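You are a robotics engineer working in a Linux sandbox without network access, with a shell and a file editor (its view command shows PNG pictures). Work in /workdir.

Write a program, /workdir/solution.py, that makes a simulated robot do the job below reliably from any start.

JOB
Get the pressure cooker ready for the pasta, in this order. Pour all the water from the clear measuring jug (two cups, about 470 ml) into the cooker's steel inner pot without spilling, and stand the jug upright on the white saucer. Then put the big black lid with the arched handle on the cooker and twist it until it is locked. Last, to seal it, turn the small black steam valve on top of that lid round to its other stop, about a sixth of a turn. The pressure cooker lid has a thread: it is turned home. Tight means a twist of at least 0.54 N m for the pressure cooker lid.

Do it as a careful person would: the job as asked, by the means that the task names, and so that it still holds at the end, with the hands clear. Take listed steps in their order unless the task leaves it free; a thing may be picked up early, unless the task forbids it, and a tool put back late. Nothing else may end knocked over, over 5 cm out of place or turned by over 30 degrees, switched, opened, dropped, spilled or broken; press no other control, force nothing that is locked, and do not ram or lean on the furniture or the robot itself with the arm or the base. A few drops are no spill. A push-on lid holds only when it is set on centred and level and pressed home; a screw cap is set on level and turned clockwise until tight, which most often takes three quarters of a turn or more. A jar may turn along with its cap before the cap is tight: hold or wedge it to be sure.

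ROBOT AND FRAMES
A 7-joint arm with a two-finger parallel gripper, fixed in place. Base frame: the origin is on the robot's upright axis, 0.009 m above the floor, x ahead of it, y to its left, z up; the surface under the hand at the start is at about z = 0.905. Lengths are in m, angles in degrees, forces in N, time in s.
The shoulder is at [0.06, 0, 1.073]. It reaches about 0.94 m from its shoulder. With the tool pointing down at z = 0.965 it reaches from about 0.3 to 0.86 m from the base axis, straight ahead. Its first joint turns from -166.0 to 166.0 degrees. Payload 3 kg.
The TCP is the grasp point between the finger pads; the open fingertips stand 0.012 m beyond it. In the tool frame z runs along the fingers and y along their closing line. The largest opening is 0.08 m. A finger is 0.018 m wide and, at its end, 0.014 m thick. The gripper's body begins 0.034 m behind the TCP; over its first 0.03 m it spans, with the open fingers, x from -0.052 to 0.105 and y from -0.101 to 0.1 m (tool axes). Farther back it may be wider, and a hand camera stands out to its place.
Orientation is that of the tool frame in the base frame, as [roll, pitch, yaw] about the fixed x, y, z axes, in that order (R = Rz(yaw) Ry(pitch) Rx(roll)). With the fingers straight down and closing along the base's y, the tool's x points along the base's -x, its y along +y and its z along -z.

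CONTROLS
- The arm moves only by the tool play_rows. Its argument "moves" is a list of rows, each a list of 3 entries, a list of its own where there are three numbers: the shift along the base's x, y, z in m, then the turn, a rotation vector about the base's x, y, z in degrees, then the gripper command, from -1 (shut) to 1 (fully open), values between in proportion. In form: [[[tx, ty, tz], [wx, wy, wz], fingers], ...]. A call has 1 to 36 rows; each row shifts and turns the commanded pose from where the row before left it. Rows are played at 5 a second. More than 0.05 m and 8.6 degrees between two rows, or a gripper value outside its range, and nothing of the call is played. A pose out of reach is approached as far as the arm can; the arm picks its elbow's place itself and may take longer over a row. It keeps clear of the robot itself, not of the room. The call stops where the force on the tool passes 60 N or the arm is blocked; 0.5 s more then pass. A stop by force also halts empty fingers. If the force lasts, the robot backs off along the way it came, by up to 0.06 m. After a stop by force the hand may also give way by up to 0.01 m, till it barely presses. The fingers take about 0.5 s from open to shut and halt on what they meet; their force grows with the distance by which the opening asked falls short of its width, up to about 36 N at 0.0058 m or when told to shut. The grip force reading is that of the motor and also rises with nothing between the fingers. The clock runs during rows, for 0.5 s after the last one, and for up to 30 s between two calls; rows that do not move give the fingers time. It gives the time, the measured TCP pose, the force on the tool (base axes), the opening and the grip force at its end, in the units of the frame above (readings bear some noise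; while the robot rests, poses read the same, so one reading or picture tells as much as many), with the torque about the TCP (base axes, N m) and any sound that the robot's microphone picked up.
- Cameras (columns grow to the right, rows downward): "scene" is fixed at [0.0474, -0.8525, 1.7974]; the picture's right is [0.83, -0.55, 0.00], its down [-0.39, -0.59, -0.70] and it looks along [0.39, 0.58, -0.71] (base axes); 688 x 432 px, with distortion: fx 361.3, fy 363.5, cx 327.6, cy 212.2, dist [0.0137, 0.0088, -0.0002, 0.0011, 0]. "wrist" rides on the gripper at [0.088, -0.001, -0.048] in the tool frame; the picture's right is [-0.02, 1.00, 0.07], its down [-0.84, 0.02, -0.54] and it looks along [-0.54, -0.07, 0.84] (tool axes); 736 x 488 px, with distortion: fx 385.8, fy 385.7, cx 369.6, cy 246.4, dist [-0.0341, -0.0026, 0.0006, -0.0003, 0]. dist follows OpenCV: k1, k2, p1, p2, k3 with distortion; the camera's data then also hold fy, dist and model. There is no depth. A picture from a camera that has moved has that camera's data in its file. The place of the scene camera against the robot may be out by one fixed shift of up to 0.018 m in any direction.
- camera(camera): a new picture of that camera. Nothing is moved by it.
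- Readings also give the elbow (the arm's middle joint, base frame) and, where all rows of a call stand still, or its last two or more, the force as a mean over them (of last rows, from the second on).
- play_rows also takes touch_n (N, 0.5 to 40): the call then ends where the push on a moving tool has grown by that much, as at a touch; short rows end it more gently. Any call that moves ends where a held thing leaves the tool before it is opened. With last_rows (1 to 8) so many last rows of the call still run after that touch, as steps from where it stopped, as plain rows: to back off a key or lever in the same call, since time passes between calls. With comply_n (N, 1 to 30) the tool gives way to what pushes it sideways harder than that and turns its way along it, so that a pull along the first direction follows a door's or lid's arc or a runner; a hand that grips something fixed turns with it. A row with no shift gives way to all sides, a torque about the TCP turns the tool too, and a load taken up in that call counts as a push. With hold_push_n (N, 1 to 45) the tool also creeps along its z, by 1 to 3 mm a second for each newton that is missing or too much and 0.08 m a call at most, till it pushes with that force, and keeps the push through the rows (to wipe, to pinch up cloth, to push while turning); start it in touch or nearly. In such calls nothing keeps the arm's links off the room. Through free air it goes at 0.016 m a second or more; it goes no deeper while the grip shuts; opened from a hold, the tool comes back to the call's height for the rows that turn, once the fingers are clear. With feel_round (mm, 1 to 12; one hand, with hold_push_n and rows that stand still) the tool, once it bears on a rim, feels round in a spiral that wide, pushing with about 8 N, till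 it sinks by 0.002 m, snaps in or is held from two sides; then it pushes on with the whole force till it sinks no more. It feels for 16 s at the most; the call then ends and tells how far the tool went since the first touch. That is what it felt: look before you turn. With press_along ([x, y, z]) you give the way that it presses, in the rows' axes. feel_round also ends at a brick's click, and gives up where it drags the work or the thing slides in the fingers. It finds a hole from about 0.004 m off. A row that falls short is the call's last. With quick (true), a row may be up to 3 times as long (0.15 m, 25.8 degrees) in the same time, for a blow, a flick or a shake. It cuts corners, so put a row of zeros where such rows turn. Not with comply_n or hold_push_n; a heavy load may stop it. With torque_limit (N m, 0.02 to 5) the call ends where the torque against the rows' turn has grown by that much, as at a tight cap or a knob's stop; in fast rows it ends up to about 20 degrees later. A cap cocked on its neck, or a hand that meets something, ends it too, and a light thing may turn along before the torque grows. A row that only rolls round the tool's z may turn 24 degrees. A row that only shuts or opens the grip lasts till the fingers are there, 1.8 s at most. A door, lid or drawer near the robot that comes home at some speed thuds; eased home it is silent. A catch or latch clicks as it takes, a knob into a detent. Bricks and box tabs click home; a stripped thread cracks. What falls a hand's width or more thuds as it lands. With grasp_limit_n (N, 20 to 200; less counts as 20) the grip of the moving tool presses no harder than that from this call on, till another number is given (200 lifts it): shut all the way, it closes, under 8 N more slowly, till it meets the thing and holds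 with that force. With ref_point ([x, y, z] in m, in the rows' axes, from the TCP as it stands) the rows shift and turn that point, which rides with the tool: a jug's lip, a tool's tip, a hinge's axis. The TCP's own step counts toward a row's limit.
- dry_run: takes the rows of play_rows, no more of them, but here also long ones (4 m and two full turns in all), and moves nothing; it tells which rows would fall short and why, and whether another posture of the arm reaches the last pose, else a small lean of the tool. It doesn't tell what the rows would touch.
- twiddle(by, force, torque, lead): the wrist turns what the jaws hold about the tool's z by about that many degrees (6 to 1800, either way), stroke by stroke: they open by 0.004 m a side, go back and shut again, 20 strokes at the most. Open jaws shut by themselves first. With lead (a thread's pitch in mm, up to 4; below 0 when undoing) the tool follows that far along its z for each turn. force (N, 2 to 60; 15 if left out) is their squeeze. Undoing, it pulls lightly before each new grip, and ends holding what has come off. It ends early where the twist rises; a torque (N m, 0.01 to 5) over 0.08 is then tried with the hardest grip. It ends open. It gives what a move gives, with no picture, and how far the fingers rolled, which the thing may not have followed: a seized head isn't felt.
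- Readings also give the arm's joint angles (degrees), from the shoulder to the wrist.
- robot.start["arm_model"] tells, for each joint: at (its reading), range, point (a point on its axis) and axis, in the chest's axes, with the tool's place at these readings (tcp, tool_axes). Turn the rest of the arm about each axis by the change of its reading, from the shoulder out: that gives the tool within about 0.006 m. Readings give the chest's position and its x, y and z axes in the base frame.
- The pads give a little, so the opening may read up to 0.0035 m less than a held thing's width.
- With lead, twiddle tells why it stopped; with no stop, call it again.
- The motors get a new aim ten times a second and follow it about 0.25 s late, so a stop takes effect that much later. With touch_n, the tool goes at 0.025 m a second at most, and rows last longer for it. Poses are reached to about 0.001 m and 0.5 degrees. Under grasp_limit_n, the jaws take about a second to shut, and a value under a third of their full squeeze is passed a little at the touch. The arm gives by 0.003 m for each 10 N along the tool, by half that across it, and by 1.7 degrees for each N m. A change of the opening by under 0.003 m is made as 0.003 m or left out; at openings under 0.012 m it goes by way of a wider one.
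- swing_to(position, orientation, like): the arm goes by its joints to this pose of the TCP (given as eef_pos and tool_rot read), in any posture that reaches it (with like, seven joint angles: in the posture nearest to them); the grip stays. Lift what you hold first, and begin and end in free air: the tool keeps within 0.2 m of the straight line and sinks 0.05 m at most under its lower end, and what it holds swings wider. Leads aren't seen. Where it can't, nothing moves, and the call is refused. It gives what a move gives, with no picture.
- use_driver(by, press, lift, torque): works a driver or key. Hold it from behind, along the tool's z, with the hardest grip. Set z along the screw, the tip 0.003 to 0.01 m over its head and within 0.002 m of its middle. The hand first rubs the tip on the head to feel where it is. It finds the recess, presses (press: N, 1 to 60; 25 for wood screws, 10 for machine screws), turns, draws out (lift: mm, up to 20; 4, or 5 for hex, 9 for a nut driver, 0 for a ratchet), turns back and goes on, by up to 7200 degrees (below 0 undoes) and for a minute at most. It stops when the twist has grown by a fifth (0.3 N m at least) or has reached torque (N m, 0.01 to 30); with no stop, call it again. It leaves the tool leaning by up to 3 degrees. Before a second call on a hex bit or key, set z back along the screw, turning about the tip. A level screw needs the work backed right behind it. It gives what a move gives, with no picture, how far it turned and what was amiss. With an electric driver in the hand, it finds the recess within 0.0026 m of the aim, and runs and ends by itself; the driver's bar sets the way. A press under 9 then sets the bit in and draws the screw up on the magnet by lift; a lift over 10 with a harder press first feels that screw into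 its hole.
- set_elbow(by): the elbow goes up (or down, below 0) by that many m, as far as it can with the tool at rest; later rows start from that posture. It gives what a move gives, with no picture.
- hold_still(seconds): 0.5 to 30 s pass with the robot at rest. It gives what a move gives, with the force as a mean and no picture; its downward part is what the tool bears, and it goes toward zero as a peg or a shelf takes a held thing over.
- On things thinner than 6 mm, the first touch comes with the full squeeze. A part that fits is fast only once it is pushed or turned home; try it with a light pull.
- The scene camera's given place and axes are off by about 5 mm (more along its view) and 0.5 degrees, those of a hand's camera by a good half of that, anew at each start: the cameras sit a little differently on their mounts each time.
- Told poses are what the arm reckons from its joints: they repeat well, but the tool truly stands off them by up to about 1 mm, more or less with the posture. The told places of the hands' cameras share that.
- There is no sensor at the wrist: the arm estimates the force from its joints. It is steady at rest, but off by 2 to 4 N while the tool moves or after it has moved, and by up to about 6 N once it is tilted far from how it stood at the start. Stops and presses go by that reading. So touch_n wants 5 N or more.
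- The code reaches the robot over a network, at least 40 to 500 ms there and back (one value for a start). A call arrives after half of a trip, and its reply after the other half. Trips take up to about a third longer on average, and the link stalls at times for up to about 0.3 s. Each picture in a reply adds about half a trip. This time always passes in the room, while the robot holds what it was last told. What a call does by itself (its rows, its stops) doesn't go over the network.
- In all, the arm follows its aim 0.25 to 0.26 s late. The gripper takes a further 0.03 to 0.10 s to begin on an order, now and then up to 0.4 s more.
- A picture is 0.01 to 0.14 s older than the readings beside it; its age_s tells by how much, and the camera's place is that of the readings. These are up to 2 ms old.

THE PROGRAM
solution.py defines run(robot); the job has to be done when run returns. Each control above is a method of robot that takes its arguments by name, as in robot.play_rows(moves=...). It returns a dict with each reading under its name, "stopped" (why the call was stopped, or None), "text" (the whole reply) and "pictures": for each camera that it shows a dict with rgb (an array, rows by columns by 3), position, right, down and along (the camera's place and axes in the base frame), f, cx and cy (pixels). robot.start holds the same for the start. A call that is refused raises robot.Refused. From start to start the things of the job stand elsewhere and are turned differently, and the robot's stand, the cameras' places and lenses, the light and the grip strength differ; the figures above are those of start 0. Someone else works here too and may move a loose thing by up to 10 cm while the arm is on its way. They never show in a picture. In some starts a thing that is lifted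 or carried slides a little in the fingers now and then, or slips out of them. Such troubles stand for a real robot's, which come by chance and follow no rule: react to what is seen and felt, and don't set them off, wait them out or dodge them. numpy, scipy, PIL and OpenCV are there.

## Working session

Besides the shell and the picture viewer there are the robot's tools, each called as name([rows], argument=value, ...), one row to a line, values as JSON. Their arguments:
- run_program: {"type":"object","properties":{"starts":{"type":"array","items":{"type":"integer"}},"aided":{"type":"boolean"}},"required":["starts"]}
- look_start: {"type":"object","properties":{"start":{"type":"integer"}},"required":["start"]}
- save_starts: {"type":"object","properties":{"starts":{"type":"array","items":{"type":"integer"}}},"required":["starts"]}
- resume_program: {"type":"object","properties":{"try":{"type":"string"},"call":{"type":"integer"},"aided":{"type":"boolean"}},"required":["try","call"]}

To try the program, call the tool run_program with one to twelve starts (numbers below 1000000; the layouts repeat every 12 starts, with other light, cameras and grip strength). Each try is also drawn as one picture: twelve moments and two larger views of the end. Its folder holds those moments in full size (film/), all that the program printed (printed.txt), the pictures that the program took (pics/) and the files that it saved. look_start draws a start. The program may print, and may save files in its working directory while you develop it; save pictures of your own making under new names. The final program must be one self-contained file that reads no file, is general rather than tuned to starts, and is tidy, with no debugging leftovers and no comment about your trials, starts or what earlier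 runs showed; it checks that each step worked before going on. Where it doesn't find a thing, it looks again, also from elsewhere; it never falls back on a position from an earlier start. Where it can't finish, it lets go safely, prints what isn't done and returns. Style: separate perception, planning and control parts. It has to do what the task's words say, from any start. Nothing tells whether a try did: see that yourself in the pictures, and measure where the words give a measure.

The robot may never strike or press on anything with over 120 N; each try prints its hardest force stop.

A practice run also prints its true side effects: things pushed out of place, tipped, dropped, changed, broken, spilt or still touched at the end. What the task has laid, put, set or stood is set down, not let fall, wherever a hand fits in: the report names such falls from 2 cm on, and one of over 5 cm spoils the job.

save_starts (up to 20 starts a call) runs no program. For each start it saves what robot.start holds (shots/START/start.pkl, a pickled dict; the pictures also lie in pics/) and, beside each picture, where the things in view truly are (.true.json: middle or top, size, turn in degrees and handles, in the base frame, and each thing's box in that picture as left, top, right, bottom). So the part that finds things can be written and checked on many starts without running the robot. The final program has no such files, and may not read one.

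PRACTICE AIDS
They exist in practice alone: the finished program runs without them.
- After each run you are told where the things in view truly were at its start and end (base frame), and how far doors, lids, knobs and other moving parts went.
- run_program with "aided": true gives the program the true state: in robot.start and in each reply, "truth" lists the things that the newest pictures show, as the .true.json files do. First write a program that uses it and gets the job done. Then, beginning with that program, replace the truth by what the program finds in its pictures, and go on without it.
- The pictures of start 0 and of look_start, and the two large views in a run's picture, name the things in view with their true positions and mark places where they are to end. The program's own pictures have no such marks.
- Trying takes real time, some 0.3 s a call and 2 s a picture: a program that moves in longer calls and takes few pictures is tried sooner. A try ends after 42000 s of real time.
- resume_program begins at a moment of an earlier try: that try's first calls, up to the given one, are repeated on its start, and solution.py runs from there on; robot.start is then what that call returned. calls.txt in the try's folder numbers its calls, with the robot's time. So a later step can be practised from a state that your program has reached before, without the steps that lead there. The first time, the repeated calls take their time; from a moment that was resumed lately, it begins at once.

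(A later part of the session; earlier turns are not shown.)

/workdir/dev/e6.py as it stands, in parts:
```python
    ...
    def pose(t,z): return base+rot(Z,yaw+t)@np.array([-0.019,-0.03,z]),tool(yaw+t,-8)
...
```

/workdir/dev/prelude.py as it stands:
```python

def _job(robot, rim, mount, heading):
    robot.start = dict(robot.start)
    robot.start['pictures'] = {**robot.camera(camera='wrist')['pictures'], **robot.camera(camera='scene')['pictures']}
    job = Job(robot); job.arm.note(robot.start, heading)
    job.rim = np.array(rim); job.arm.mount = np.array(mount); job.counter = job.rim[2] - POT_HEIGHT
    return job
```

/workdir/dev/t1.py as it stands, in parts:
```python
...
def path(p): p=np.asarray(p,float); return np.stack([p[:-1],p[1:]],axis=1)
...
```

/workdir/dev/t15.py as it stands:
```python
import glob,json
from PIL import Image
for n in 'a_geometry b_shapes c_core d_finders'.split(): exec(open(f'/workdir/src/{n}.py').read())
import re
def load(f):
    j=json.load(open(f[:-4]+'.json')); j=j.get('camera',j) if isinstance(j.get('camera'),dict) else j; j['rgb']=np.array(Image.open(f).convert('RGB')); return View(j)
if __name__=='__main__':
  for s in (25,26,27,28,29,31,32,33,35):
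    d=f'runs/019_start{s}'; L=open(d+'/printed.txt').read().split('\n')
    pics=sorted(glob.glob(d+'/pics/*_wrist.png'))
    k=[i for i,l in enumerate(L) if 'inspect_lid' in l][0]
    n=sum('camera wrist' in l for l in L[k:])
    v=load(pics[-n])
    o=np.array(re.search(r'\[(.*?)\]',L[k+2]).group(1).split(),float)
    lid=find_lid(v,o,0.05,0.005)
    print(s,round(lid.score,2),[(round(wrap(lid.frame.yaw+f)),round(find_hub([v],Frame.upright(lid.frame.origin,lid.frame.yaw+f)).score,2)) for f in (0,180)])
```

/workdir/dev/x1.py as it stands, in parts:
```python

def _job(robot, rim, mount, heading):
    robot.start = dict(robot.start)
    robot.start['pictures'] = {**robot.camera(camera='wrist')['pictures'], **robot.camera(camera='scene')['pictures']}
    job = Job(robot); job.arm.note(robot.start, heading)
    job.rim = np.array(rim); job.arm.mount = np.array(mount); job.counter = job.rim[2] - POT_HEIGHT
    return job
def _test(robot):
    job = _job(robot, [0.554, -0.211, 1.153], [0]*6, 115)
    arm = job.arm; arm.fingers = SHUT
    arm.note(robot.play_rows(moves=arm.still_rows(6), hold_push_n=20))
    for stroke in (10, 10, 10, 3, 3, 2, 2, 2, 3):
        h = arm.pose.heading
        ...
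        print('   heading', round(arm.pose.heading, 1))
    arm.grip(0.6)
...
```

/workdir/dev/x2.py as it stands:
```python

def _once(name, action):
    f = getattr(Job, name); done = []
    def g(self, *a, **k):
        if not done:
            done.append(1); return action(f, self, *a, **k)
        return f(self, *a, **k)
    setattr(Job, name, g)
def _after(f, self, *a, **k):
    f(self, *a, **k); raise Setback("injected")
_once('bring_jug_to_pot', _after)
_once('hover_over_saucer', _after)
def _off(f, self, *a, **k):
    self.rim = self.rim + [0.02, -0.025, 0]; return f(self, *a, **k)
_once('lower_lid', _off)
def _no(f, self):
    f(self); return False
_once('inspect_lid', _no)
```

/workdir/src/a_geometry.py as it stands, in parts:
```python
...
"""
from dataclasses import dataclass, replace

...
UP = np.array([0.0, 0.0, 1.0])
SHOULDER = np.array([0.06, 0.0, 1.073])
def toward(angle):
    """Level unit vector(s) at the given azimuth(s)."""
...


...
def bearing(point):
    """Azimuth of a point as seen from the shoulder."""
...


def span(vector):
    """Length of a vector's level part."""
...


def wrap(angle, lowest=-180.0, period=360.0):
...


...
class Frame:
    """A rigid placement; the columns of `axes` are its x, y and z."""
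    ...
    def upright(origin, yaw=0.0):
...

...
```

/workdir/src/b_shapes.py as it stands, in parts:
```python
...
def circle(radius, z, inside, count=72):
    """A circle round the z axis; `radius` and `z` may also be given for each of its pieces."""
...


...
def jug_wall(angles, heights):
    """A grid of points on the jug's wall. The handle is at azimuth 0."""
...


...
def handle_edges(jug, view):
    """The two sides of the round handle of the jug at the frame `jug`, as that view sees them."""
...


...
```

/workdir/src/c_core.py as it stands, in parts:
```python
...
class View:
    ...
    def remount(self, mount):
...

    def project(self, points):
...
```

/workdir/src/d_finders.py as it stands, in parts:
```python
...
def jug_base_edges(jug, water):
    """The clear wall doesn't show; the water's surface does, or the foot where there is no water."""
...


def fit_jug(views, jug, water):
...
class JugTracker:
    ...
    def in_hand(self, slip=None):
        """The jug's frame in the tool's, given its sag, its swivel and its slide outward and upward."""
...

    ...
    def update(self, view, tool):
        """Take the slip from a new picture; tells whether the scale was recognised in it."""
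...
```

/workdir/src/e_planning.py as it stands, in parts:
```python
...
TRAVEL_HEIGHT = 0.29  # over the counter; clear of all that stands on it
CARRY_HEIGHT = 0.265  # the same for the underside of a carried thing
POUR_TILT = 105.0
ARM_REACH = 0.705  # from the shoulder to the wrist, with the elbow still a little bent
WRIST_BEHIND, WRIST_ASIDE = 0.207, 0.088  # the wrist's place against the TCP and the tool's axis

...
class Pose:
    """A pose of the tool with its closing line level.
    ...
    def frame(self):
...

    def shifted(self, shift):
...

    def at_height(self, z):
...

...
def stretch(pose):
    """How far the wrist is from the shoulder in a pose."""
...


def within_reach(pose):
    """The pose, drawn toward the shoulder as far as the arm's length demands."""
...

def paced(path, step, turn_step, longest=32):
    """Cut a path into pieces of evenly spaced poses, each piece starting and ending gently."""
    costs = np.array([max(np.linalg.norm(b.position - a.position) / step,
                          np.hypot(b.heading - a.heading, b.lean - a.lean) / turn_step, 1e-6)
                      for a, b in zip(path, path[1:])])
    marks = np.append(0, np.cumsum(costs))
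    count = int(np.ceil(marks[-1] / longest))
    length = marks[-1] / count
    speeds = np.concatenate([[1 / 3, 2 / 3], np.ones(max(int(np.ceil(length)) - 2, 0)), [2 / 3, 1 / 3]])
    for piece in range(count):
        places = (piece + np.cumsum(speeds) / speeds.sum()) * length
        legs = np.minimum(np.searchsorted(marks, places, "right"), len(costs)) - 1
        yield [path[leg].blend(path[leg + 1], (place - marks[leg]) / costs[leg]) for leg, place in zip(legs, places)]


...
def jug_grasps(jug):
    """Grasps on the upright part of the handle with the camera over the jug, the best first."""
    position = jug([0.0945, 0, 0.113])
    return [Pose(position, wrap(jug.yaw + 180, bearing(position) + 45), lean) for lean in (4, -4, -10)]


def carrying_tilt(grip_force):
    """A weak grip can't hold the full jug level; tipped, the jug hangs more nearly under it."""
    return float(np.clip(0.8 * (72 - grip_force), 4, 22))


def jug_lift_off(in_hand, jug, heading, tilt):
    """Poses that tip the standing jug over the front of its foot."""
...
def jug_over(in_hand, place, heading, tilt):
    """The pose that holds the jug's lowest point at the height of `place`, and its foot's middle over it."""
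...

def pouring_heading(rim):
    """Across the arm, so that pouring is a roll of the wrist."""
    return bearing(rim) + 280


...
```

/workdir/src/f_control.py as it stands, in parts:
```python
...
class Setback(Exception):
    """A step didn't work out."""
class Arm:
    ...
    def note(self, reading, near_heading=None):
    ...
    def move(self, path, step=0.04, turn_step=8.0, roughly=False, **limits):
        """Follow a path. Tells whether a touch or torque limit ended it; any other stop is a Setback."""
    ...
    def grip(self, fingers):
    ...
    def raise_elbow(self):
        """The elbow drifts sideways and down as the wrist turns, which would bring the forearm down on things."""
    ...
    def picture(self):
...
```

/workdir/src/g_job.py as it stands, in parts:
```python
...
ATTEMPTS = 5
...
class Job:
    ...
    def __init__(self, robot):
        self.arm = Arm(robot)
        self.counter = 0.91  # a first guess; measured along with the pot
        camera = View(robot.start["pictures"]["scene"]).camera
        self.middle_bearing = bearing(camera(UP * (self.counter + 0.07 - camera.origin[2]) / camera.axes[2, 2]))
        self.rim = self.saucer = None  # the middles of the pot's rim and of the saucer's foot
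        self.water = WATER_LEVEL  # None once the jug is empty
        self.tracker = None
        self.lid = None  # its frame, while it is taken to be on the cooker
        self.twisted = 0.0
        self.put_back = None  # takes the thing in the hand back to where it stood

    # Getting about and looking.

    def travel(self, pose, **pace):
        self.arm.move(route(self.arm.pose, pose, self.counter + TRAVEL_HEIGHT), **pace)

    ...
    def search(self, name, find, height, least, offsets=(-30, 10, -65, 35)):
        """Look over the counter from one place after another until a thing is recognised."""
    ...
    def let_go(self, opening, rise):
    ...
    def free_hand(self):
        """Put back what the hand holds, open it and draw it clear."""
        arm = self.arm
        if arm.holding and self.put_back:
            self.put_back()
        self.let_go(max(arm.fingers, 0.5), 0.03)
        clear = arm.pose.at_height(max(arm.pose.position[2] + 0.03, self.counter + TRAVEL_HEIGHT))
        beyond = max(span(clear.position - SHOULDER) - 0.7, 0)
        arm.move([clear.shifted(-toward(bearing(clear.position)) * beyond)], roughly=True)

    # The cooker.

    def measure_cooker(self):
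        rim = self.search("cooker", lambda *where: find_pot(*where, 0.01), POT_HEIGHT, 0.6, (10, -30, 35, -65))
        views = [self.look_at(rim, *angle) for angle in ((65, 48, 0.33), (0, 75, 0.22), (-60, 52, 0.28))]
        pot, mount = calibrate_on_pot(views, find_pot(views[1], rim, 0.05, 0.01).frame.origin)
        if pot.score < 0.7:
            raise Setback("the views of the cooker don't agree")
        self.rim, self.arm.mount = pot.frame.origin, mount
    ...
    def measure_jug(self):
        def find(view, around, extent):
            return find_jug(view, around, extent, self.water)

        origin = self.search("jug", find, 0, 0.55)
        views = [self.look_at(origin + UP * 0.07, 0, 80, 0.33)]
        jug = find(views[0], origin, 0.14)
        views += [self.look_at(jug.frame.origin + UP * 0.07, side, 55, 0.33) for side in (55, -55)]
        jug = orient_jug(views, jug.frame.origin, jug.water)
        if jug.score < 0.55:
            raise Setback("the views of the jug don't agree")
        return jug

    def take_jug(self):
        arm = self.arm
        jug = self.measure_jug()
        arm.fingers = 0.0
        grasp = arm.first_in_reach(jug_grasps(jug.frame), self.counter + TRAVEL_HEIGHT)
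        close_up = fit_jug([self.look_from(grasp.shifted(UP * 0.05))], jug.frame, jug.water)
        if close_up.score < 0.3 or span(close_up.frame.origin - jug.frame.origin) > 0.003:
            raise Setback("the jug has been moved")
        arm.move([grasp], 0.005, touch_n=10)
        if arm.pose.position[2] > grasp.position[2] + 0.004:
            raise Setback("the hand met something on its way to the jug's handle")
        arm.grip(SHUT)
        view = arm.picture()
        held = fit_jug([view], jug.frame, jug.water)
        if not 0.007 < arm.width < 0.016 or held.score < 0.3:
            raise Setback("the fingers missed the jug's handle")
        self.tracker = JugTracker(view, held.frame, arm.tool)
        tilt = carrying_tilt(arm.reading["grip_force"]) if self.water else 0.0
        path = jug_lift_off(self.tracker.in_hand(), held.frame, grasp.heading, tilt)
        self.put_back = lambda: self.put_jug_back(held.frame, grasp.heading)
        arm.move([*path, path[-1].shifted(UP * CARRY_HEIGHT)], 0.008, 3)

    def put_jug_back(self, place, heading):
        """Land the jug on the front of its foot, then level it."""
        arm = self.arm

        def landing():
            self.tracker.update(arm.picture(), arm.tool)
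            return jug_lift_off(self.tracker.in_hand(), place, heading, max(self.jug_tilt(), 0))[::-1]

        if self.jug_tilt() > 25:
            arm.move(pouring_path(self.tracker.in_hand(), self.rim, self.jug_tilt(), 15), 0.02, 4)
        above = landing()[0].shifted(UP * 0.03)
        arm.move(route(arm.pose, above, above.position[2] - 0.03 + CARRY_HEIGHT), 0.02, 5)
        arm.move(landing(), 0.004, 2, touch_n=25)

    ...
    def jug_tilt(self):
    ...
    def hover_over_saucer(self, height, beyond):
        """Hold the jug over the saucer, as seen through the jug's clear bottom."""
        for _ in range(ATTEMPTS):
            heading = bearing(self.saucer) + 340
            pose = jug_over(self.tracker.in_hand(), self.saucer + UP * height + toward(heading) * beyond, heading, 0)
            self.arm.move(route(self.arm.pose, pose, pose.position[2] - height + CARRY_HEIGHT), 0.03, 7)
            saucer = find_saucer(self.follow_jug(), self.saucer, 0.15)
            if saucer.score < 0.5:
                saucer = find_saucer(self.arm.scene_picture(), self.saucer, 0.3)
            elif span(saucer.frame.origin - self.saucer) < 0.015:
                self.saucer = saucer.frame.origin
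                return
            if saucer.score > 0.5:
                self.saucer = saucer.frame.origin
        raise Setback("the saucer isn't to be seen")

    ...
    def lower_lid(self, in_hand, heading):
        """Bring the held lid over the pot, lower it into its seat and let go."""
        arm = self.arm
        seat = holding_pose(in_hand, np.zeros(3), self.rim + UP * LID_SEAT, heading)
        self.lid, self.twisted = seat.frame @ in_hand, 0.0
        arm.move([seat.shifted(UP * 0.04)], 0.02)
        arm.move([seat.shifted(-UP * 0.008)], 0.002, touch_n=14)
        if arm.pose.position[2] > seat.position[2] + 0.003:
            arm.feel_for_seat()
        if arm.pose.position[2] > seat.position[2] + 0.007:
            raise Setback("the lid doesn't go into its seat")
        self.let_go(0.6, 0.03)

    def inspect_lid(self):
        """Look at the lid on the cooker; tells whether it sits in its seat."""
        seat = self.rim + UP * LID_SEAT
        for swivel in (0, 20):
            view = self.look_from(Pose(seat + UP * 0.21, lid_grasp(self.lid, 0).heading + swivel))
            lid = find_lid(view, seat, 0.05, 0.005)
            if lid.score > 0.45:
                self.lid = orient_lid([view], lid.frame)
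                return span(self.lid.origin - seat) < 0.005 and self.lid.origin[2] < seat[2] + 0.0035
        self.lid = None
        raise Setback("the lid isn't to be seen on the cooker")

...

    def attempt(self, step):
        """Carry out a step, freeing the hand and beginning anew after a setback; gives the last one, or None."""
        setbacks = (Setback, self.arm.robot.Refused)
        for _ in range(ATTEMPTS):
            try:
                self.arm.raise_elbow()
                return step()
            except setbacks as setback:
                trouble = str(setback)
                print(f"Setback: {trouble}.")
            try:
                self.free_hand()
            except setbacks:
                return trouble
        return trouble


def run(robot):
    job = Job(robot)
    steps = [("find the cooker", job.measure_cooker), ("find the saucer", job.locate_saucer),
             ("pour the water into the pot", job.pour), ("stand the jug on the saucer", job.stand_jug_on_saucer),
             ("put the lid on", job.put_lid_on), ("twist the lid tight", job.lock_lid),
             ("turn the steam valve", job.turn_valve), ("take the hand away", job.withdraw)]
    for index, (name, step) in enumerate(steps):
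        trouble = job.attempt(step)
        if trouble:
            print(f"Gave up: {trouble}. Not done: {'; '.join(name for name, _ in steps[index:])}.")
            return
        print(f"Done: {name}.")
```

run_program(starts=[34,36])

```text
start 34: the program ran to its end; ended at 434 s after 237 calls; force stops 0; side effects: none; picture: runs/021_start34/film.png
truly, at the start (base frame, m): measuring jug middle [0.202, -0.344, 0.997], turned 67.0 degrees; inner pot middle [0.519, -0.2, 1.079], turned -87.0 degrees; saucer middle [0.065, -0.489, 0.934], turned -132.0 degrees; pressure cooker middle [0.516, -0.2, 1.039], turned -87.0 degrees; steam valve middle [0.635, -0.62, 0.994], turned to 0.0 degrees (shut 0.0, open 60.0); minus key middle [0.399, -0.166, 1.089], slid to -0.0 (shut 0.0, open 0.002); plus key middle [0.403, -0.245, 1.089], slid to -0.0 (shut 0.0, open 0.002); pressure key middle [0.398, -0.172, 1.054], slid to -0.0 (shut 0.0, open 0.002); saute key middle [0.395, -0.206, 1.054], slid to -0.0 (shut 0.0, open 0.002); warm key middle [0.401, -0.239, 1.054], slid to -0.0 (shut 0.0, open 0.002); stop key middle [0.395, -0.186, 1.028], slid to -0.0 (shut 0.0, open 0.002); start key middle [0.397, -0.225, 1.028], slid to -0.0 (shut 0.0, open 0.002)
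truly, at the end (base frame, m): measuring jug middle [0.073, -0.47, 1.008], turned 70.0 degrees; inner pot middle [0.52, -0.201, 1.079], turned -88.0 degrees; saucer middle [0.065, -0.49, 0.934], turned -133.0 degrees; pressure cooker middle [0.516, -0.2, 1.039], turned -87.0 degrees; steam valve middle [0.501, -0.28, 1.22], turned to -0.0 degrees (shut 0.0, open 60.0); pressure cooker lid middle [0.539, -0.223, 1.205], turned -161.0 degrees; minus key middle [0.4, -0.166, 1.089], slid to -0.0 (shut 0.0, open 0.002); plus key middle [0.403, -0.245, 1.089], slid to -0.0 (shut 0.0, open 0.002); pressure key middle [0.398, -0.172, 1.054], slid to -0.0 (shut 0.0, open 0.002); saute key middle [0.395, -0.206, 1.054], slid to -0.0 (shut 0.0, open 0.002); warm key middle [0.401, -0.239, 1.054], slid to -0.0 (shut 0.0, open 0.002)
truly, parts that move: steam valve turns from 0 (shut) to 60 (open) degrees: 0 at the start, 0 to 0 on the way, -0 at the end; minus key slides from 0 (shut) to 2 (open) mm: -0 at the start, -0 to -0 on the way, -0 at the end; plus key slides from 0 (shut) to 2 (open) mm: -0 at the start, -0 to -0 on the way, -0 at the end; pressure key slides from 0 (shut) to 2 (open) mm: -0 at the start, -0 to -0 on the way, -0 at the end; saute key slides from 0 (shut) to 2 (open) mm: -0 at the start, -0 to -0 on the way, -0 at the end; warm key slides from 0 (shut) to 2 (open) mm: -0 at the start, -0 to -0 on the way, -0 at the end; stop key slides from 0 (shut) to 2 (open) mm: -0 at the start, -0 to -0 on the way, -0 at the end; start key slides from 0 (shut) to 2 (open) mm: -0 at the start, -0 to -0 on the way, -0 at the end

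start 36: the program ran to its end; ended at 43 s after 27 calls; force stops 0; side effects: none; picture: runs/021_start36/film.png
truly, at the start (base frame, m): measuring jug middle [0.216, -0.258, 0.977], turned 92.0 degrees; inner pot middle [0.59, -0.153, 1.06], turned -83.0 degrees; saucer middle [0.157, -0.474, 0.915], turned -128.0 degrees; pressure cooker middle [0.586, -0.153, 1.02], turned -83.0 degrees; steam valve middle [0.736, -0.563, 0.975], turned to 0.0 degrees (shut 0.0, open 60.0); open pasta box front flap middle [0.295, -0.567, 1.112], turned to 125.0 degrees (shut 0.0, open 185.0); open pasta box back flap middle [0.276, -0.633, 1.112], turned to 115.0 degrees (shut 0.0, open 185.0)
truly, at the end (base frame, m): measuring jug middle [0.216, -0.258, 0.977], turned 92.0 degrees; inner pot middle [0.59, -0.153, 1.06], turned -83.0 degrees; saucer middle [0.157, -0.474, 0.915], turned -128.0 degrees; pressure cooker middle [0.586, -0.153, 1.02], turned -83.0 degrees; steam valve middle [0.736, -0.563, 0.975], turned to 0.0 degrees (shut 0.0, open 60.0); saute key middle [0.466, -0.167, 1.035], slid to -0.0 (shut 0.0, open 0.002); stop key middle [0.465, -0.147, 1.009], slid to -0.0 (shut 0.0, open 0.002); pressure key middle [0.466, -0.133, 1.035], slid to -0.0 (shut 0.0, open 0.002); start key middle [0.469, -0.186, 1.009], slid to -0.0 (shut 0.0, open 0.002); minus key middle [0.468, -0.127, 1.07], slid to -0.0 (shut 0.0, open 0.002); warm key middle [0.474, -0.2, 1.035], slid to -0.0 (shut 0.0, open 0.002); plus key middle [0.477, -0.206, 1.07], slid to -0.0 (shut 0.0, open 0.002); open pasta box front flap middle [0.295, -0.567, 1.112], turned to 125.0 degrees (shut 0.0, open 185.0); open pasta box middle [0.285, -0.602, 0.997], turned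 164.0 degrees; red measuring cup middle [0.503, -0.476, 0.935], turned 170.0 degrees
truly, parts that move: steam valve turns from 0 (shut) to 60 (open) degrees: 0 at the start, 0 to 0 on the way, 0 at the end; open pasta box front flap turns from 0 (shut) to 185 (open) degrees: 125 at the start, 125 to 125 on the way, 125 at the end; open pasta box back flap turns from 0 (shut) to 185 (open) degrees: 115 at the start, 115 to 115 on the way, 115 at the end; minus key slides from 0 (shut) to 2 (open) mm: -0 at the start, -0 to -0 on the way, -0 at the end; plus key slides from 0 (shut) to 2 (open) mm: -0 at the start, -0 to -0 on the way, -0 at the end; pressure key slides from 0 (shut) to 2 (open) mm: -0 at the start, -0 to -0 on the way, -0 at the end; saute key slides from 0 (shut) to 2 (open) mm: -0 at the start, -0 to -0 on the way, -0 at the end; warm key slides from 0 (shut) to 2 (open) mm: -0 at the start, -0 to -0 on the way, -0 at the end
```

```bash
cd /workdir && dev/summ 021
```

```text
021_start34 grip 31.0 pot.93 pot1 cal.99 | sauc1 | jug.64 jug.83 jug.52 ojug.65 fjug.43 fjug.61 pot.73 pot.75 pot.86 
  !!Setback: injected.
 jug.67 jug.62 ojug.75 fjug.51 fjug.60 pot.74 pot.75 pot.86 sup0.90 [17.4 0.7 1. -0.7] 0.89 | sauc.99 
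  !!Setback: injected.
 sauc1 jug.66 jug.54 ojug.53 
  !!Setback: the views of the jug don't agree.
 sauc1 jug.63 jug.77 jug.46 ojug.50 
  !!Setback: the views of the jug don't agree.
 sauc1 jug.66 jug.60 ojug.55 fjug.39 fjug.44 sauc1 sauc.97 sauc1 jug.88 | lid.52 lid.67 pot.99 lid.68 flid.69 flid.45 <FEEL> lid.41 lid.38 
  !!Setback: the lid isn't to be seen on the cooker.
 lid.25 lid.21 lid.27 lid.47 lid.36 lid.16 lid.23 lid.47 
  !!Setback: the lid wasn't found.
 lid.27 lid.28 lid.28 lid.52 pot.26 
  !!Setback: the cooker isn't to be seen where it stood.
 lid.29 lid.26 lid.25 lid.45 lid.47 lid.18 lid.21 lid.46 
  !!Setback: the lid wasn't found.
 lid.23 lid.25 lid.16 lid.30 lid.43 lid.14 lid.21 lid.48 
  !!Setback: the lid wasn't found.
 
  !!Gave up: the lid wasn't found. Not done: put the lid on; twist the lid tight; turn the steam valve; take the hand away.

021_start36 grip None pot.99 pot1 cal1 | sauc1 | jug.77 jug.80 ojug.86 fjug.72 
  !!Setback: stopped in row 7: the arm was blocked (arm near the robot's body); the commanded pose is now the measured one.
 
  !!Gave up: stopped in row 7: the arm was blocked (arm near the robot's body); the commanded pose is now the measured one. Not done: pour the water into 
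```

```bash
cd /workdir && grep -v camera runs/021_start36/printed.txt | sed -n '20,45p' | cut -c1-250; echo; grep -E -A1 "lower_lid|inspect_lid" runs/021_start34/printed.txt | cut -c1-230; grep -E "put_jug_back|track|let_go|_jug \[" runs/021_start34/printed.txt | cut -c1-150 | sed -n '8,75p'
```

```text
20 31.2 travel [ 0.2611 -0.1926  1.1962] F [-2.9, -1.2, 1.8] M [0.23, -0.32, -0.01] 0.0802 0.1 [-97 -64  30 141  28  99  38] 
   orient_jug [ 0.2169 -0.2788  0.9057] yaw -268.1 score 0.86 water 0.0646
22 dry every row is in reach
23 38.9 travel [ 0.2134 -0.1841  1.0693] F [0.1, 0.4, 0.8] M [0.19, -0.06, -0.04] 0.0399 0.0 [ -64  -67   14  168   11   75 -153] 
   fit_jug [ 0.2176 -0.2782  0.9058] yaw -268.2 score 0.72 water 0.0644
25 41.0 take_jug [ 0.2135 -0.1842  1.0518] F [-1.8, -1.3, 0.7] M [0.18, -0.2, 0.02] 0.0399 0.0 [ -63  -66   14  171   12   72 -152] {'stopped in row 7': "the arm was blocked (arm near the robot's body); the command"}
Setback: stopped in row 7: the arm was blocked (arm near the robot's body); the commanded pose is now the measured one.
26 42.2 let_go [ 0.2135 -0.1843  1.0518] F [-1.7, -1.3, 0.6] M [0.21, -0.17, 0.02] 0.06 0.0 [ -63  -66   14  171   12   72 -152] 
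27 43.1 let_go [ 0.2135 -0.1843  1.0522] F [0.5, -0.7, 1.0] M [0.13, 0.07, -0.05] 0.06 0.0 [ -63  -66   14  171   11   72 -152] {'stopped in row 2': "the arm was blocked (arm near the robot's body); the command"}
Gave up: stopped in row 7: the arm was blocked (arm near the robot's body); the commanded pose is now the measured one. Not done: pour the water into the pot; stand the jug on the saucer; put the lid on; twist the lid tight; turn the steam valve; tak
                                                                                                                                                                                                                                                          

166 318.4 lower_lid [ 0.5376 -0.2218  1.2849] F [1.5, 0.8, -6.7] M [-0.15, 0.1, -0.21] 0.0326 30.5 [-14 -14  -4 108 -18  73  53] 
167 323.2 lower_lid [ 0.5369 -0.2213  1.2527] F [0.2, 0.7, -5.6] M [-0.05, 0.25, -0.1] 0.0326 31.0 [-14 -15  -5 113 -18  70  54] {'stopped in row 21': 'the force on the tool changed by as much as was asked; the c'}
168 340.4 lower_lid [ 0.5393 -0.2218  1.2489] F [3.9, 1.3, -1.0] M [-0.06, 0.02, -0.26] 0.0326 30.4 [-15 -14  -4 112 -17  70  55] {'the tool went sinc': '[0.0023, -0.0006, -0.0036]'}
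169 342.4 let_go [ 0.5393 -0.2218  1.2491] F [0.8, 1.8, -0.3] M [-0.3, 0.33, -0.1] 0.0644 0.1 [-15 -14  -4 112 -17  70  55] 
   fit_jug [ 0.1939 -0.3626  0.9236] yaw 66.4 score 0.61 water 0.0637
29 47.8 take_jug [ 0.2101 -0.3234  1.1813] F [0.1, 1.3, -6.9] M [-0.03, 0.11, -0.04] 0.0111 30.8 [  -3  -51  -48  129  -18   95 -105] 
30 53.2 take_jug [ 0.2105 -0.3246  1.3502] F [0.9, 0.4, -6.5] M [-0.1, 0.3, -0.18] 0.0111 30.7 [   3  -40  -44   98  -10  116 -104] 
   track True [19.3 -2.4  0.7 -0.1] 0.86
   track True [19.9 -2.3  0.7  0.9] 0.76
37 66.6 put_jug_back [0.5744 0.0017 1.3305] F [0.1, 3.1, -5.0] M [-0.06, -0.17, 0.15] 0.0111 30.5 [ 48  -3 -42  82 -11 103 -73] 
   track True [30.6 -1.4  1.1 -0.1] 0.76
39 72.0 put_jug_back [ 0.3535 -0.2837  1.355 ] F [-0.4, 2.4, -5.4] M [-0.01, -0.02, -0.18] 0.0111 31.6 [ 33 -40 -41  99 -36 112 -85] 
40 77.0 put_jug_back [ 0.2081 -0.3358  1.1198] F [-0.6, -0.1, -5.4] M [0.17, -0.03, 0.1] 0.0111 30.8 [ 13 -74 -50 143 -57 100 -83] 
   track True [31.7 -1.6  0.9 -0.2] 0.88
42 84.1 put_jug_back [ 0.2344 -0.2768  1.04  ] F [1.1, 0.7, 0.7] M [-0.15, -0.02, -0.26] 0.0111 31.4 [ 11 -67 -45 165 -75  94 -64] 
43 86.4 let_go [ 0.2345 -0.277   1.0402] F [-0.6, 0.1, 1.6] M [-0.17, -0.01, -0.34] 0.0599 0.1 [ 11 -67 -45 165 -75  94 -64] 
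44 87.8 let_go [ 0.2335 -0.2772  1.0693] F [-0.6, 1.0, 1.9] M [-0.18, -0.08, -0.2] 0.0599 0.0 [ 11 -67 -41 162 -71  96 -66] 
   find_jug [ 0.1963 -0.3618  0.9233] yaw 65.5 score 0.67 water 0.0652
   find_jug [ 0.1962 -0.3615  0.9233] yaw 65.6 score 0.62 water 0.0647
   orient_jug [ 0.1964 -0.3613  0.9235] yaw 65.6 score 0.75 water 0.0650
   fit_jug [ 0.1964 -0.3614  0.9235] yaw 65.7 score 0.51 water 0.0640
58 116.4 take_jug [ 0.2348 -0.2745  1.0369] F [-0.8, 2.6, 0.0] M [-0.37, 0.11, 0.17] 0.04 0.1 [-18 -48 -36 159 -33  66 -95] 
59 117.6 take_jug [ 0.2348 -0.2742  1.0367] F [-1.3, 1.9, 0.1] M [-0.13, -0.19, 0.15] 0.0111 30.3 [-19 -49 -36 159 -33  66 -95] 
   fit_jug [ 0.1962 -0.3611  0.9235] yaw 65.6 score 0.60 water 0.0640
61 123.2 take_jug [ 0.2116 -0.3225  1.1809] F [-1.1, 0.5, -4.9] M [0.02, 0.05, -0.12] 0.0111 30.9 [ -10  -46  -45  129  -13   93 -109] 
62 128.6 take_jug [ 0.2128 -0.3228  1.3498] F [0.2, 0.9, -6.4] M [-0.05, 0.12, -0.08] 0.0111 31.2 [  -4  -36  -42   99   -6  115 -108] 
   track True [17.3  1.   1.1 -0.9] 0.84
   track True [17.8  0.8  0.7 -0.1] 0.81
   track True [17.6  0.7  0.7 -0.3] 0.87
   track True [17.4  0.7  1.  -0.7] 0.89
   track True [17.6  0.7  0.7 -0.4] 0.91
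   track True [17.9  0.7  0.6  0.1] 0.79
   track True [17.9  0.6  0.9 -0.5] 0.8
82 178.3 put_jug_back [ 0.2325 -0.2749  1.0684] F [-0.5, 2.0, -0.4] M [-0.17, -0.05, -0.09] 0.0111 30.7 [ -8 -58 -34 160 -52  77 -80] 
   track True [18.   0.7  0.8 -0.2] 0.95
84 181.2 put_jug_back [ 0.2321 -0.2735  1.0386] F [-1.6, 2.0, -0.1] M [-0.07, -0.1, -0.02] 0.0111 31.1 [ -8 -56 -37 163 -55  74 -78] 
85 182.6 let_go [ 0.2321 -0.2735  1.0386] F [-1.6, 1.7, 0.7] M [-0.13, -0.09, -0.01] 0.0596 0.1 [ -8 -56 -37 163 -55  74 -78] 
86 184.0 let_go [ 0.2316 -0.2736  1.0681] F [-0.8, 1.8, 0.6] M [-0.35, 0.01, -0.2] 0.0596 0.1 [ -8 -58 -34 160 -52  78 -80] 
   find_jug [ 0.1968 -0.36    0.9194] yaw 66.8 score 0.66
   find_jug [ 0.1966 -0.3592  0.9215] yaw 67.1 score 0.54
   orient_jug [ 0.1965 -0.3595  0.9218] yaw 67.3 score 0.53
99 205.2 let_go [ 0.2394 -0.2652  1.2116] F [0.4, 1.0, 2.0] M [-0.05, 0.0, -0.21] 0.0596 0.1 [-78 -46  16 137  10  87  57] 
100 206.6 let_go [ 0.2392 -0.2649  1.2416] F [0.8, 0.8, -1.0] M [-0.21, 0.02, -0.24] 0.0596 0.1 [-78 -45  15 132   9  91  57] 
   find_jug [ 0.1967 -0.3597  0.9212] yaw 67.0 score 0.63
   find_jug [ 0.1939 -0.3699  0.9242] yaw 66.5 score 0.77
   find_jug [ 0.1965 -0.3596  0.9218] yaw 67.3 score 0.46
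   orient_jug [ 0.1964 -0.3596  0.9218] yaw 67.4 score 0.50
114 225.8 let_go [ 0.239  -0.2655  1.2113] F [-0.6, -0.2, 2.0] M [-0.14, 0.03, 0.02] 0.0596 0.1 [-73 -45  12 137   7  86  60] 
115 227.2 let_go [ 0.2387 -0.2652  1.2416] F [0.2, 1.2, 1.7] M [-0.14, 0.18, -0.24] 0.0596 0.1 [-73 -44  11 132   7  91  60] 
   find_jug [ 0.1966 -0.3596  0.92  ] yaw 67.0 score 0.66
   find_jug [ 0.1963 -0.3596  0.9218] yaw 67.2 score 0.60
   orient_jug [ 0.1963 -0.3597  0.9215] yaw 67.3 score 0.55
   fit_jug [ 0.1965 -0.3594  0.921 ] yaw 66.6 score 0.39
131 254.5 take_jug [ 0.2329 -0.2722  1.0343] F [-1.1, 0.8, 0.5] M [-0.21, -0.17, -0.13] 0.0396 0.1 [ -30  -45  -25  161  -24   61 -105] 
132 255.7 take_jug [ 0.2329 -0.2722  1.0343] F [-1.0, 0.9, 0.3] M [-0.22, -0.19, -0.1] 0.0111 30.8 [ -30  -44  -25  161  -24   61 -105] 
   fit_jug [ 0.196  -0.359   0.9193] yaw 66.5 score 0.44
134 260.4 take_jug [ 0.2329 -0.2724  1.1672] F [-1.5, 0.5, -1.0] M [-0.04, -0.03, -0.13] 0.0111 31.3 [ -28  -49  -20  144  -19   82 -106] 
135 264.8 take_jug [ 0.2328 -0.2716  1.2995] F [-2.7, 1.7, 0.1] M [-0.17, -0.16, -0.2] 0.0111 31.1 [ -26  -43  -17  122  -15   99 -109] 
   track True [ 0.2  0.   0.3 -0.2] 0.98
   track True [ 0.2 -0.2  0.4  0.4] 0.8
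   track True [0.3 0.  0.  0.2] 0.99
143 278.7 let_go [ 0.098  -0.4003  1.0454] F [0.7, 1.3, 1.3] M [-0.18, 0.21, -0.1] 0.04 0.0 [ -33  -39  -48  148  -36   61 -127] 
144 280.7 let_go [ 0.0984 -0.4006  1.2153] F [-1.5, 1.7, -1.1] M [-0.25, -0.15, -0.21] 0.04 0.1 [ -31  -42  -37  127  -27   86 -130] 
   find_jug [ 0.066  -0.4897  0.9331] yaw 70.5 score 0.88
169 342.4 let_go [ 0.5393 -0.2218  1.2491] F [0.8, 1.8, -0.3] M [-0.3, 0.33, -0.1] 0.0644 0.1 [-15 -14  -4 112 -17  70  55] 
170 343.8 let_go [ 0.5393 -0.2216  1.2767] F [0.6, 1.0, 0.5] M [-0.21, 0.34, -0.23] 0.0644 0.0 [-15 -13  -4 107 -17  75  54] 
175 348.9 let_go [ 0.5387 -0.2254  1.3558] F [0.4, 2.0, 0.8] M [-0.46, 0.15, 0.02] 0.0644 0.0 [-16   2  -9  74   0 105  23] 
176 350.4 let_go [ 0.5381 -0.2251  1.3856] F [-0.6, 1.7, -0.5] M [-0.36, 0.11, -0.11] 0.0644 0.0 [-17   5 -10  64   1 110  22] 
191 371.3 let_go [ 0.4088 -0.0571  1.4042] F [0.5, 0.0, -0.1] M [-0.26, 0.09, -0.12] 0.0799 0.1 [ -9 -18   0  86  -1 122  -4] 
192 372.7 let_go [ 0.4091 -0.057   1.4348] F [0.5, 1.0, 1.2] M [-0.33, 0.22, -0.13] 0.0799 0.1 [ -9 -14   0  76  -1 128  -5] 
203 386.6 let_go [ 0.5166 -0.2314  1.3272] F [0.9, 0.9, 0.9] M [-0.37, 0.13, -0.1] 0.0799 0.0 [-17   7 -11  69   1 118  -3] 
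204 388.0 let_go [ 0.5164 -0.231   1.3571] F [0.3, 2.0, -0.1] M [-0.35, -0.07, -0.05] 0.0799 0.1 [-18  12 -11  58   1 124  -3] 
```

```bash
cd /workdir && cat dev/prelude.py - > dev/x1.py <<'EOF'
def _test(robot):
    job = _job(robot, [0.5898, -0.1527, 1.1359], [0]*6, 272)
    arm = job.arm; arm.fingers = 0.0
    def tr(name, f):
        try: f(); print('   OK', name); return True
        except (Setback, robot.Refused) as e: print('   no', name, str(e)[:150]); return False
    (tr('up fast', lambda: arm.move([arm.pose.shifted(UP*0.1)]))
     or tr('lean', lambda: arm.move([replace(arm.pose.shifted(UP*0.05), lean=-8)]))
     or tr('out', lambda: arm.move([arm.pose.shifted(UP*0.05 + toward(bearing(arm.pose.position))*0.01)]))
     or tr('elbow', lambda: (arm.note(robot.set_elbow(by=-0.05)), arm.move([arm.pose.shifted(UP*0.1)]))))
    jug = Frame.upright([0.2169, -0.2788, 0.9052], -268.1)
    for lean in (-14, -10, -4):
        g = Pose(jug([0.0945, 0, 0.113]), 271.9, lean)
        print('lean', lean, 'stretch', stretch(g))
        arm.move([arm.pose.at_height(1.09)])
        v = job.arm.move([g.shifted(UP*0.05)])
        fit_jug([arm.picture()], jug, 0.065)
        tr('descend', lambda: arm.move([g], 0.005, touch_n=10))
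        fit_jug([arm.picture()], jug, 0.065)
    print([ (l, round(stretch(replace(g, lean=l)),3)) for l in (4,0,-4,-8)])
EOF
dev/build dev/x1.py
```

```text
1237 solution.py
```

resume_program(try="021_start36", call=26)

```text
start 36: the program ran to its end; ended at 64 s after 19 calls; force stops 0; side effects: none; picture: runs/022_start36/film.png
truly, at the start (base frame, m): measuring jug middle [0.216, -0.258, 0.977], turned 92.0 degrees; inner pot middle [0.59, -0.153, 1.06], turned -83.0 degrees; saucer middle [0.157, -0.474, 0.915], turned -128.0 degrees; pressure cooker middle [0.586, -0.153, 1.02], turned -83.0 degrees; steam valve middle [0.736, -0.563, 0.975], turned to 0.0 degrees (shut 0.0, open 60.0); open pasta box front flap middle [0.295, -0.567, 1.112], turned to 125.0 degrees (shut 0.0, open 185.0); open pasta box back flap middle [0.276, -0.633, 1.112], turned to 115.0 degrees (shut 0.0, open 185.0)
truly, at the end (base frame, m): measuring jug middle [0.216, -0.258, 0.977], turned 92.0 degrees; inner pot middle [0.59, -0.153, 1.06], turned -83.0 degrees; saucer middle [0.157, -0.474, 0.915], turned -128.0 degrees; pressure cooker middle [0.586, -0.153, 1.02], turned -83.0 degrees; steam valve middle [0.736, -0.563, 0.975], turned to 0.0 degrees (shut 0.0, open 60.0); saute key middle [0.466, -0.167, 1.035], slid to -0.0 (shut 0.0, open 0.002); stop key middle [0.465, -0.147, 1.009], slid to -0.0 (shut 0.0, open 0.002); start key middle [0.469, -0.186, 1.009], slid to -0.0 (shut 0.0, open 0.002); pressure key middle [0.466, -0.133, 1.035], slid to -0.0 (shut 0.0, open 0.002); warm key middle [0.474, -0.2, 1.035], slid to -0.0 (shut 0.0, open 0.002); minus key middle [0.468, -0.127, 1.07], slid to -0.0 (shut 0.0, open 0.002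); plus key middle [0.477, -0.206, 1.07], slid to -0.0 (shut 0.0, open 0.002); open pasta box front flap middle [0.295, -0.567, 1.112], turned to 125.0 degrees (shut 0.0, open 185.0); open pasta box middle [0.285, -0.602, 0.997], turned 164.0 degrees; red measuring cup middle [0.503, -0.476, 0.935], turned 170.0 degrees; small black bowl middle [0.008, -0.574, 0.936], turned -172.0 degrees
truly, parts that move: steam valve turns from 0 (shut) to 60 (open) degrees: 0 at the start, 0 to 0 on the way, 0 at the end; open pasta box front flap turns from 0 (shut) to 185 (open) degrees: 125 at the start, 125 to 125 on the way, 125 at the end; open pasta box back flap turns from 0 (shut) to 185 (open) degrees: 115 at the start, 115 to 115 on the way, 115 at the end; minus key slides from 0 (shut) to 2 (open) mm: -0 at the start, -0 to -0 on the way, -0 at the end; plus key slides from 0 (shut) to 2 (open) mm: -0 at the start, -0 to -0 on the way, -0 at the end; pressure key slides from 0 (shut) to 2 (open) mm: -0 at the start, -0 to -0 on the way, -0 at the end; saute key slides from 0 (shut) to 2 (open) mm: -0 at the start, -0 to -0 on the way, -0 at the end; warm key slides from 0 (shut) to 2 (open) mm: -0 at the start, -0 to -0 on the way, -0 at the end
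```

```bash
cd /workdir && dev/last 1 230
```

```text
== /workdir/runs/022_start36
1 camera wrist
2 camera scene
3 43.4 [ 0.2133 -0.1843  1.0521] F [-1.2, -1.2, 1.0] M [0.12, -0.16, -0.12] 0.0399 0.1 [ -63  -66   14  171   11   72 -152] {'stopped in row 2': "the arm was blocked (arm near the robot's body); the command"}
   no up fast stopped in row 2: the arm was blocked (arm near the robot's body); the commanded pose is now the measured one
4 44.8 [ 0.2134 -0.1846  1.102 ] F [-1.0, -1.2, -0.9] M [0.12, -0.09, 0.0] 0.0399 0.2 [ -65  -57    9  158   11   86 -154] 
   OK lean
lean -14 stretch 0.2546734439783586
5 46.2 [ 0.2136 -0.1843  1.09  ] F [-1.9, -1.6, 0.0] M [0.07, -0.23, -0.04] 0.0399 0.0 [ -64  -57    8  160   11   84 -154] 
6 47.6 [ 0.2132 -0.1841  1.068 ] F [-0.1, -0.4, 0.7] M [0.13, 0.0, 0.02] 0.0399 0.0 [ -65  -52    8  160   12   84 -156] 
7 camera wrist
   fit_jug [ 0.2191 -0.2759  0.9052] yaw -268.3 score 0.79 water 0.0646
8 50.9 [ 0.2144 -0.1842  1.018 ] F [-0.5, -0.5, 0.8] M [0.23, -0.18, -0.12] 0.0399 0.1 [ -64  -49    9  166   14   76 -156] 
   OK descend
9 camera wrist
   fit_jug [ 0.2193 -0.2756  0.9052] yaw -267.1 score 0.10 water 0.0646
lean -10 stretch 0.2435511153774426
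10 52.5 [ 0.2143 -0.1845  1.0909] F [-1.4, 0.1, 0.3] M [0.09, -0.19, 0.04] 0.0399 0.0 [ -65  -52    7  157   12   88 -155] 
11 54.0 [ 0.214  -0.1842  1.0675] F [-1.4, -0.6, 1.6] M [0.11, -0.12, 0.01] 0.0399 0.0 [ -64  -55    9  162   12   82 -154] 
12 camera wrist
   fit_jug [ 0.2192 -0.2761  0.9052] yaw -268.3 score 0.79 water 0.0645
13 57.2 [ 0.214  -0.1846  1.0185] F [-0.8, 0.4, 1.9] M [0.1, -0.21, -0.01] 0.0399 0.2 [ -64  -53   10  168   14   73 -156] 
   OK descend
14 camera wrist
   fit_jug [ 0.2193 -0.2758  0.9052] yaw -267.0 score 0.17 water 0.0647
lean -4 stretch 0.22659013898869718
15 58.8 [ 0.2138 -0.1837  1.0904] F [-1.9, -1.1, 0.5] M [0.27, -0.26, -0.07] 0.0399 0.1 [ -65  -55    8  159   11   85 -154] 
16 60.2 [ 0.214  -0.1849  1.0676] F [-2.9, -0.7, 1.8] M [0.15, -0.39, 0.11] 0.0399 0.0 [ -64  -60   11  165   12   78 -154] 
17 camera wrist
   fit_jug [ 0.2193 -0.2759  0.9052] yaw -268.3 score 0.80 water 0.0646
18 63.4 [ 0.214  -0.1842  1.019 ] F [0.6, 0.6, 3.2] M [0.01, 0.04, 0.04] 0.0399 0.1 [ -63  -58   12  171   13   70 -154] 
   OK descend
19 camera wrist
   fit_jug [ 0.2192 -0.276   0.9052] yaw -265.7 score 0.09 water 0.0642
[(4, np.float64(0.204)), (0, np.float64(0.215)), (-4, np.float64(0.227)), (-8, np.float64(0.238))]
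```

```bash
cd /workdir && ls runs/022_start36/pics/*wrist.png; grep calibrate runs/021_start36/printed.txt; cat > dev/t16.py <<'EOF'
__name__='x'; exec(open('/workdir/dev/t15.py').read())
mount=np.array(re.search(r'; \[(.*?)\]',[l for l in open('runs/021_start36/printed.txt') if 'calibrate' in l][0]).group(1).split(),float)
jug = Frame.upright([0.2169, -0.2788, 0.9057], -268.1)
ims=[]
for f in sorted(glob.glob('runs/022_start36/pics/*wrist.png'))[-6:]:
    v=load(f); v.remount(mount); s=fit_jug([v],jug,0.0646); print(f[-14:],s.frame.origin.round(4),round(s.frame.yaw,1),round(s.score,2))
    im=cv2.imread(f)
    for e in (handle_edges(s.frame,v),jug_base_edges(s.frame,s.water)):
        for p in v.project(e.middles): cv2.circle(im,(int(p[0]),int(p[1])),2,(0,255,0),-1)
    for p in v.project(s.frame(jug_wall(np.arange(-100,-34,6.),np.arange(0.052,0.13,0.01))).reshape(-1,3)): cv2.circle(im,(int(p[0]),int(p[1])),1,(255,0,0),-1)
    ims.append(im)
cv2.imwrite('pics/s.png',cv2.resize(np.hstack(ims[1::2]),None,fx=0.7,fy=0.7,interpolation=cv2.INTER_AREA))
EOF
python3 dev/t16.py
```

```text
runs/022_start36/pics/033_wrist.png
runs/022_start36/pics/040_wrist.png
runs/022_start36/pics/042_wrist.png
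runs/022_start36/pics/046_wrist.png
runs/022_start36/pics/048_wrist.png
runs/022_start36/pics/052_wrist.png
runs/022_start36/pics/054_wrist.png
   calibrate_on_pot [ 0.5896 -0.1526  1.1363] yaw 0.0 score 1.00 ; [ 0.0018 -0.0016 -0.0024 -0.2315  0.0792 -0.1241]
/040_wrist.png [ 0.2175 -0.2783  0.9057] -268.1 0.78
/042_wrist.png [ 0.2177 -0.2779  0.9057] -268.1 0.86
/046_wrist.png [ 0.2176 -0.2784  0.9057] -268.1 0.78
/048_wrist.png [ 0.2176 -0.2781  0.9057] -268.2 0.87
/052_wrist.png [ 0.2176 -0.2781  0.9057] -268.1 0.8
/054_wrist.png [ 0.2176 -0.2783  0.9058] -268.2 0.81
```

View /workdir/pics/s.png

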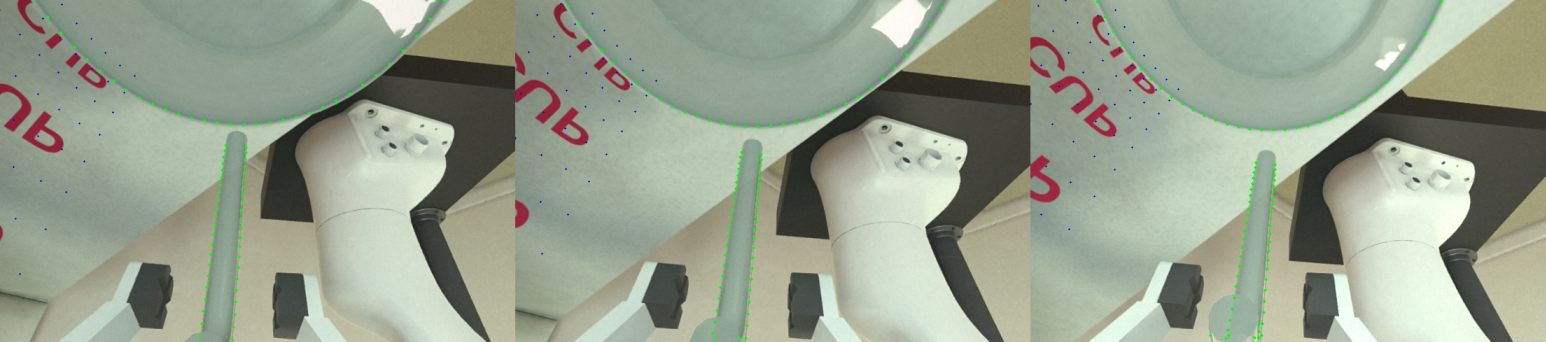

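```bash
cd /workdir && python3 - <<'EOF'
def between(s,a,b,new):
    i=s.index(a); j=s.index(b,i); return s[:i]+new+s[j:]
def rep(s,a,b):
    assert a in s, a
    return s.replace(a,b)
p='src/a_geometry.py'; s=open(p).read()
s=rep(s,'from dataclasses','from contextlib import suppress\nfrom dataclasses')
open(p,'w').write(s)
p='src/e_planning.py'; s=open(p).read()
s=rep(s,'''ARM_REACH = 0.705  # from the shoulder to the wrist, with the elbow still a little bent
''','''ARM_FOLD, ARM_REACH = 0.235, 0.705  # the least and the most from the shoulder to the wrist
''')
s=rep(s,'''def paced(path,''','''def retreat(pose, height):
    """A way up from among the things that also unfolds a tightly folded arm and draws in a stretched one."""
    outward = toward(bearing(pose.position))
    if stretch(pose) < ARM_FOLD:
        pose = replace(pose, lean=pose.lean - 12 * toward(pose.heading) @ outward)
    clear = pose.at_height(max(pose.position[2] + 0.06, height))
    beyond = max(span(pose.position - SHOULDER) - 0.7, 0)
    return [pose.shifted(UP * 0.04), within_reach(clear.shifted(-outward * beyond))]


def paced(path,''')
s=between(s,'''    return [Pose(position, wrap(jug.yaw + 180''','def carrying_tilt','''    heading = wrap(jug.yaw + 180, bearing(position) + 45)
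    grasps = [Pose(position, heading, lean) for lean in (4, 0, -4, -8, -12)]
    return sorted(grasps, key=lambda grasp: max(ARM_FOLD - stretch(grasp), 0))


''')
s=rep(s,'''def pouring_heading(rim):''','''def standing_heading(in_hand, place):
    """The heading for setting the jug down: its handle as nearly toward the robot as the arm can fold."""
    for heading in bearing(place) + np.arange(340, 270, -15):
        if stretch(jug_over(in_hand, place, heading, 0)) > ARM_FOLD + 0.01:
            break
    return heading


def pouring_heading(rim):''')
s=rep(s,'4, 22))','4, 25))')
open(p,'w').write(s)

p='src/g_job.py'; s=open(p).read()
s=between(s,'        self.let_go(max(arm.fingers','    # The cooker.','''        self.put_back = None
        arm.grip(max(arm.fingers, 0.5))
        if arm.pose.position[2] < self.counter + 0.4:
            arm.move(retreat(arm.pose, self.counter + TRAVEL_HEIGHT), roughly=True)

''')
s=rep(s,'''        if jug.score < 0.55:
            raise Setback("the views of the jug''','''        if jug.score < 0.48:
            raise Setback("the views of the jug''')
s=rep(s,'''self.search("jug", find, 0, 0.55)''','''self.search("jug", find, 0, 0.53)''')
s=between(s,'        self.put_back = lambda: self.put_jug_back(','        if self.jug_tilt() > 25','''        self.put_back = lambda: self.put_jug_back(held.frame.origin)
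        arm.move([*path, path[-1].shifted(UP * 0.03)], 0.004, 3)
        arm.move([path[-1].shifted(UP * CARRY_HEIGHT)], 0.008)

    def put_jug_back(self, place):
        """Land the jug on the front of its foot, then level it."""
        arm = self.arm
        heading = standing_heading(self.tracker.in_hand(), place)
        standing = Frame.upright(place, heading + 180)

        def landing():
            self.tracker.update(arm.picture(), arm.tool)
            return jug_lift_off(self.tracker.in_hand(), standing, heading, max(self.jug_tilt(), 0))[::-1]

''')
s=rep(s,'''        arm.move([path[-1].shifted(UP * CARRY_HEIGHT)], 0.008)''','''        arm.move([path[-1].shifted(UP * 0.15), within_reach(path[-1].shifted(UP * CARRY_HEIGHT))], 0.008)''')
s=rep(s,'heading = bearing(self.saucer) + 340','heading = standing_heading(self.tracker.in_hand(), self.saucer)')
s=rep(s,'''        if arm.pose.position[2] > seat.position[2] + 0.007:
            raise Setback("the lid doesn't go into its seat")
''','''        if arm.pose.position[2] > seat.position[2] + 0.004 and self.put_back and not self.seat_missed:
            self.seat_missed = True
            raise Setback("the lid doesn't go into its seat; the cooker may have been moved")
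''')
s=rep(s,'''        self.twisted = 0.0
        self.put_back''','''        self.seat_missed = False
        self.twisted = 0.0
        self.put_back''')
s=rep(s,'''            if lid.score > 0.45:
                self.lid = orient_lid''','''            if lid.score > (0.35 if swivel else 0.5):
                self.lid = orient_lid''')
s=between(s,'    def attempt(','def run(','''    def attempt(self, step):
        """Carry out a step, freeing the hand and beginning anew after a setback; gives the last one, or None."""
        setbacks, trouble = (Setback, self.arm.robot.Refused), None
        for _ in range(ATTEMPTS):
            try:
                if trouble:
                    self.free_hand()
                self.arm.raise_elbow()
                return step()
            except setbacks as setback:
                trouble = str(setback)
                print(f"Setback: {trouble}.")
        with suppress(*setbacks):
            self.free_hand()
        return trouble


''')
open(p,'w').write(s)
EOF
dev/build dev/x2.py
```

```text
1254 solution.py
```

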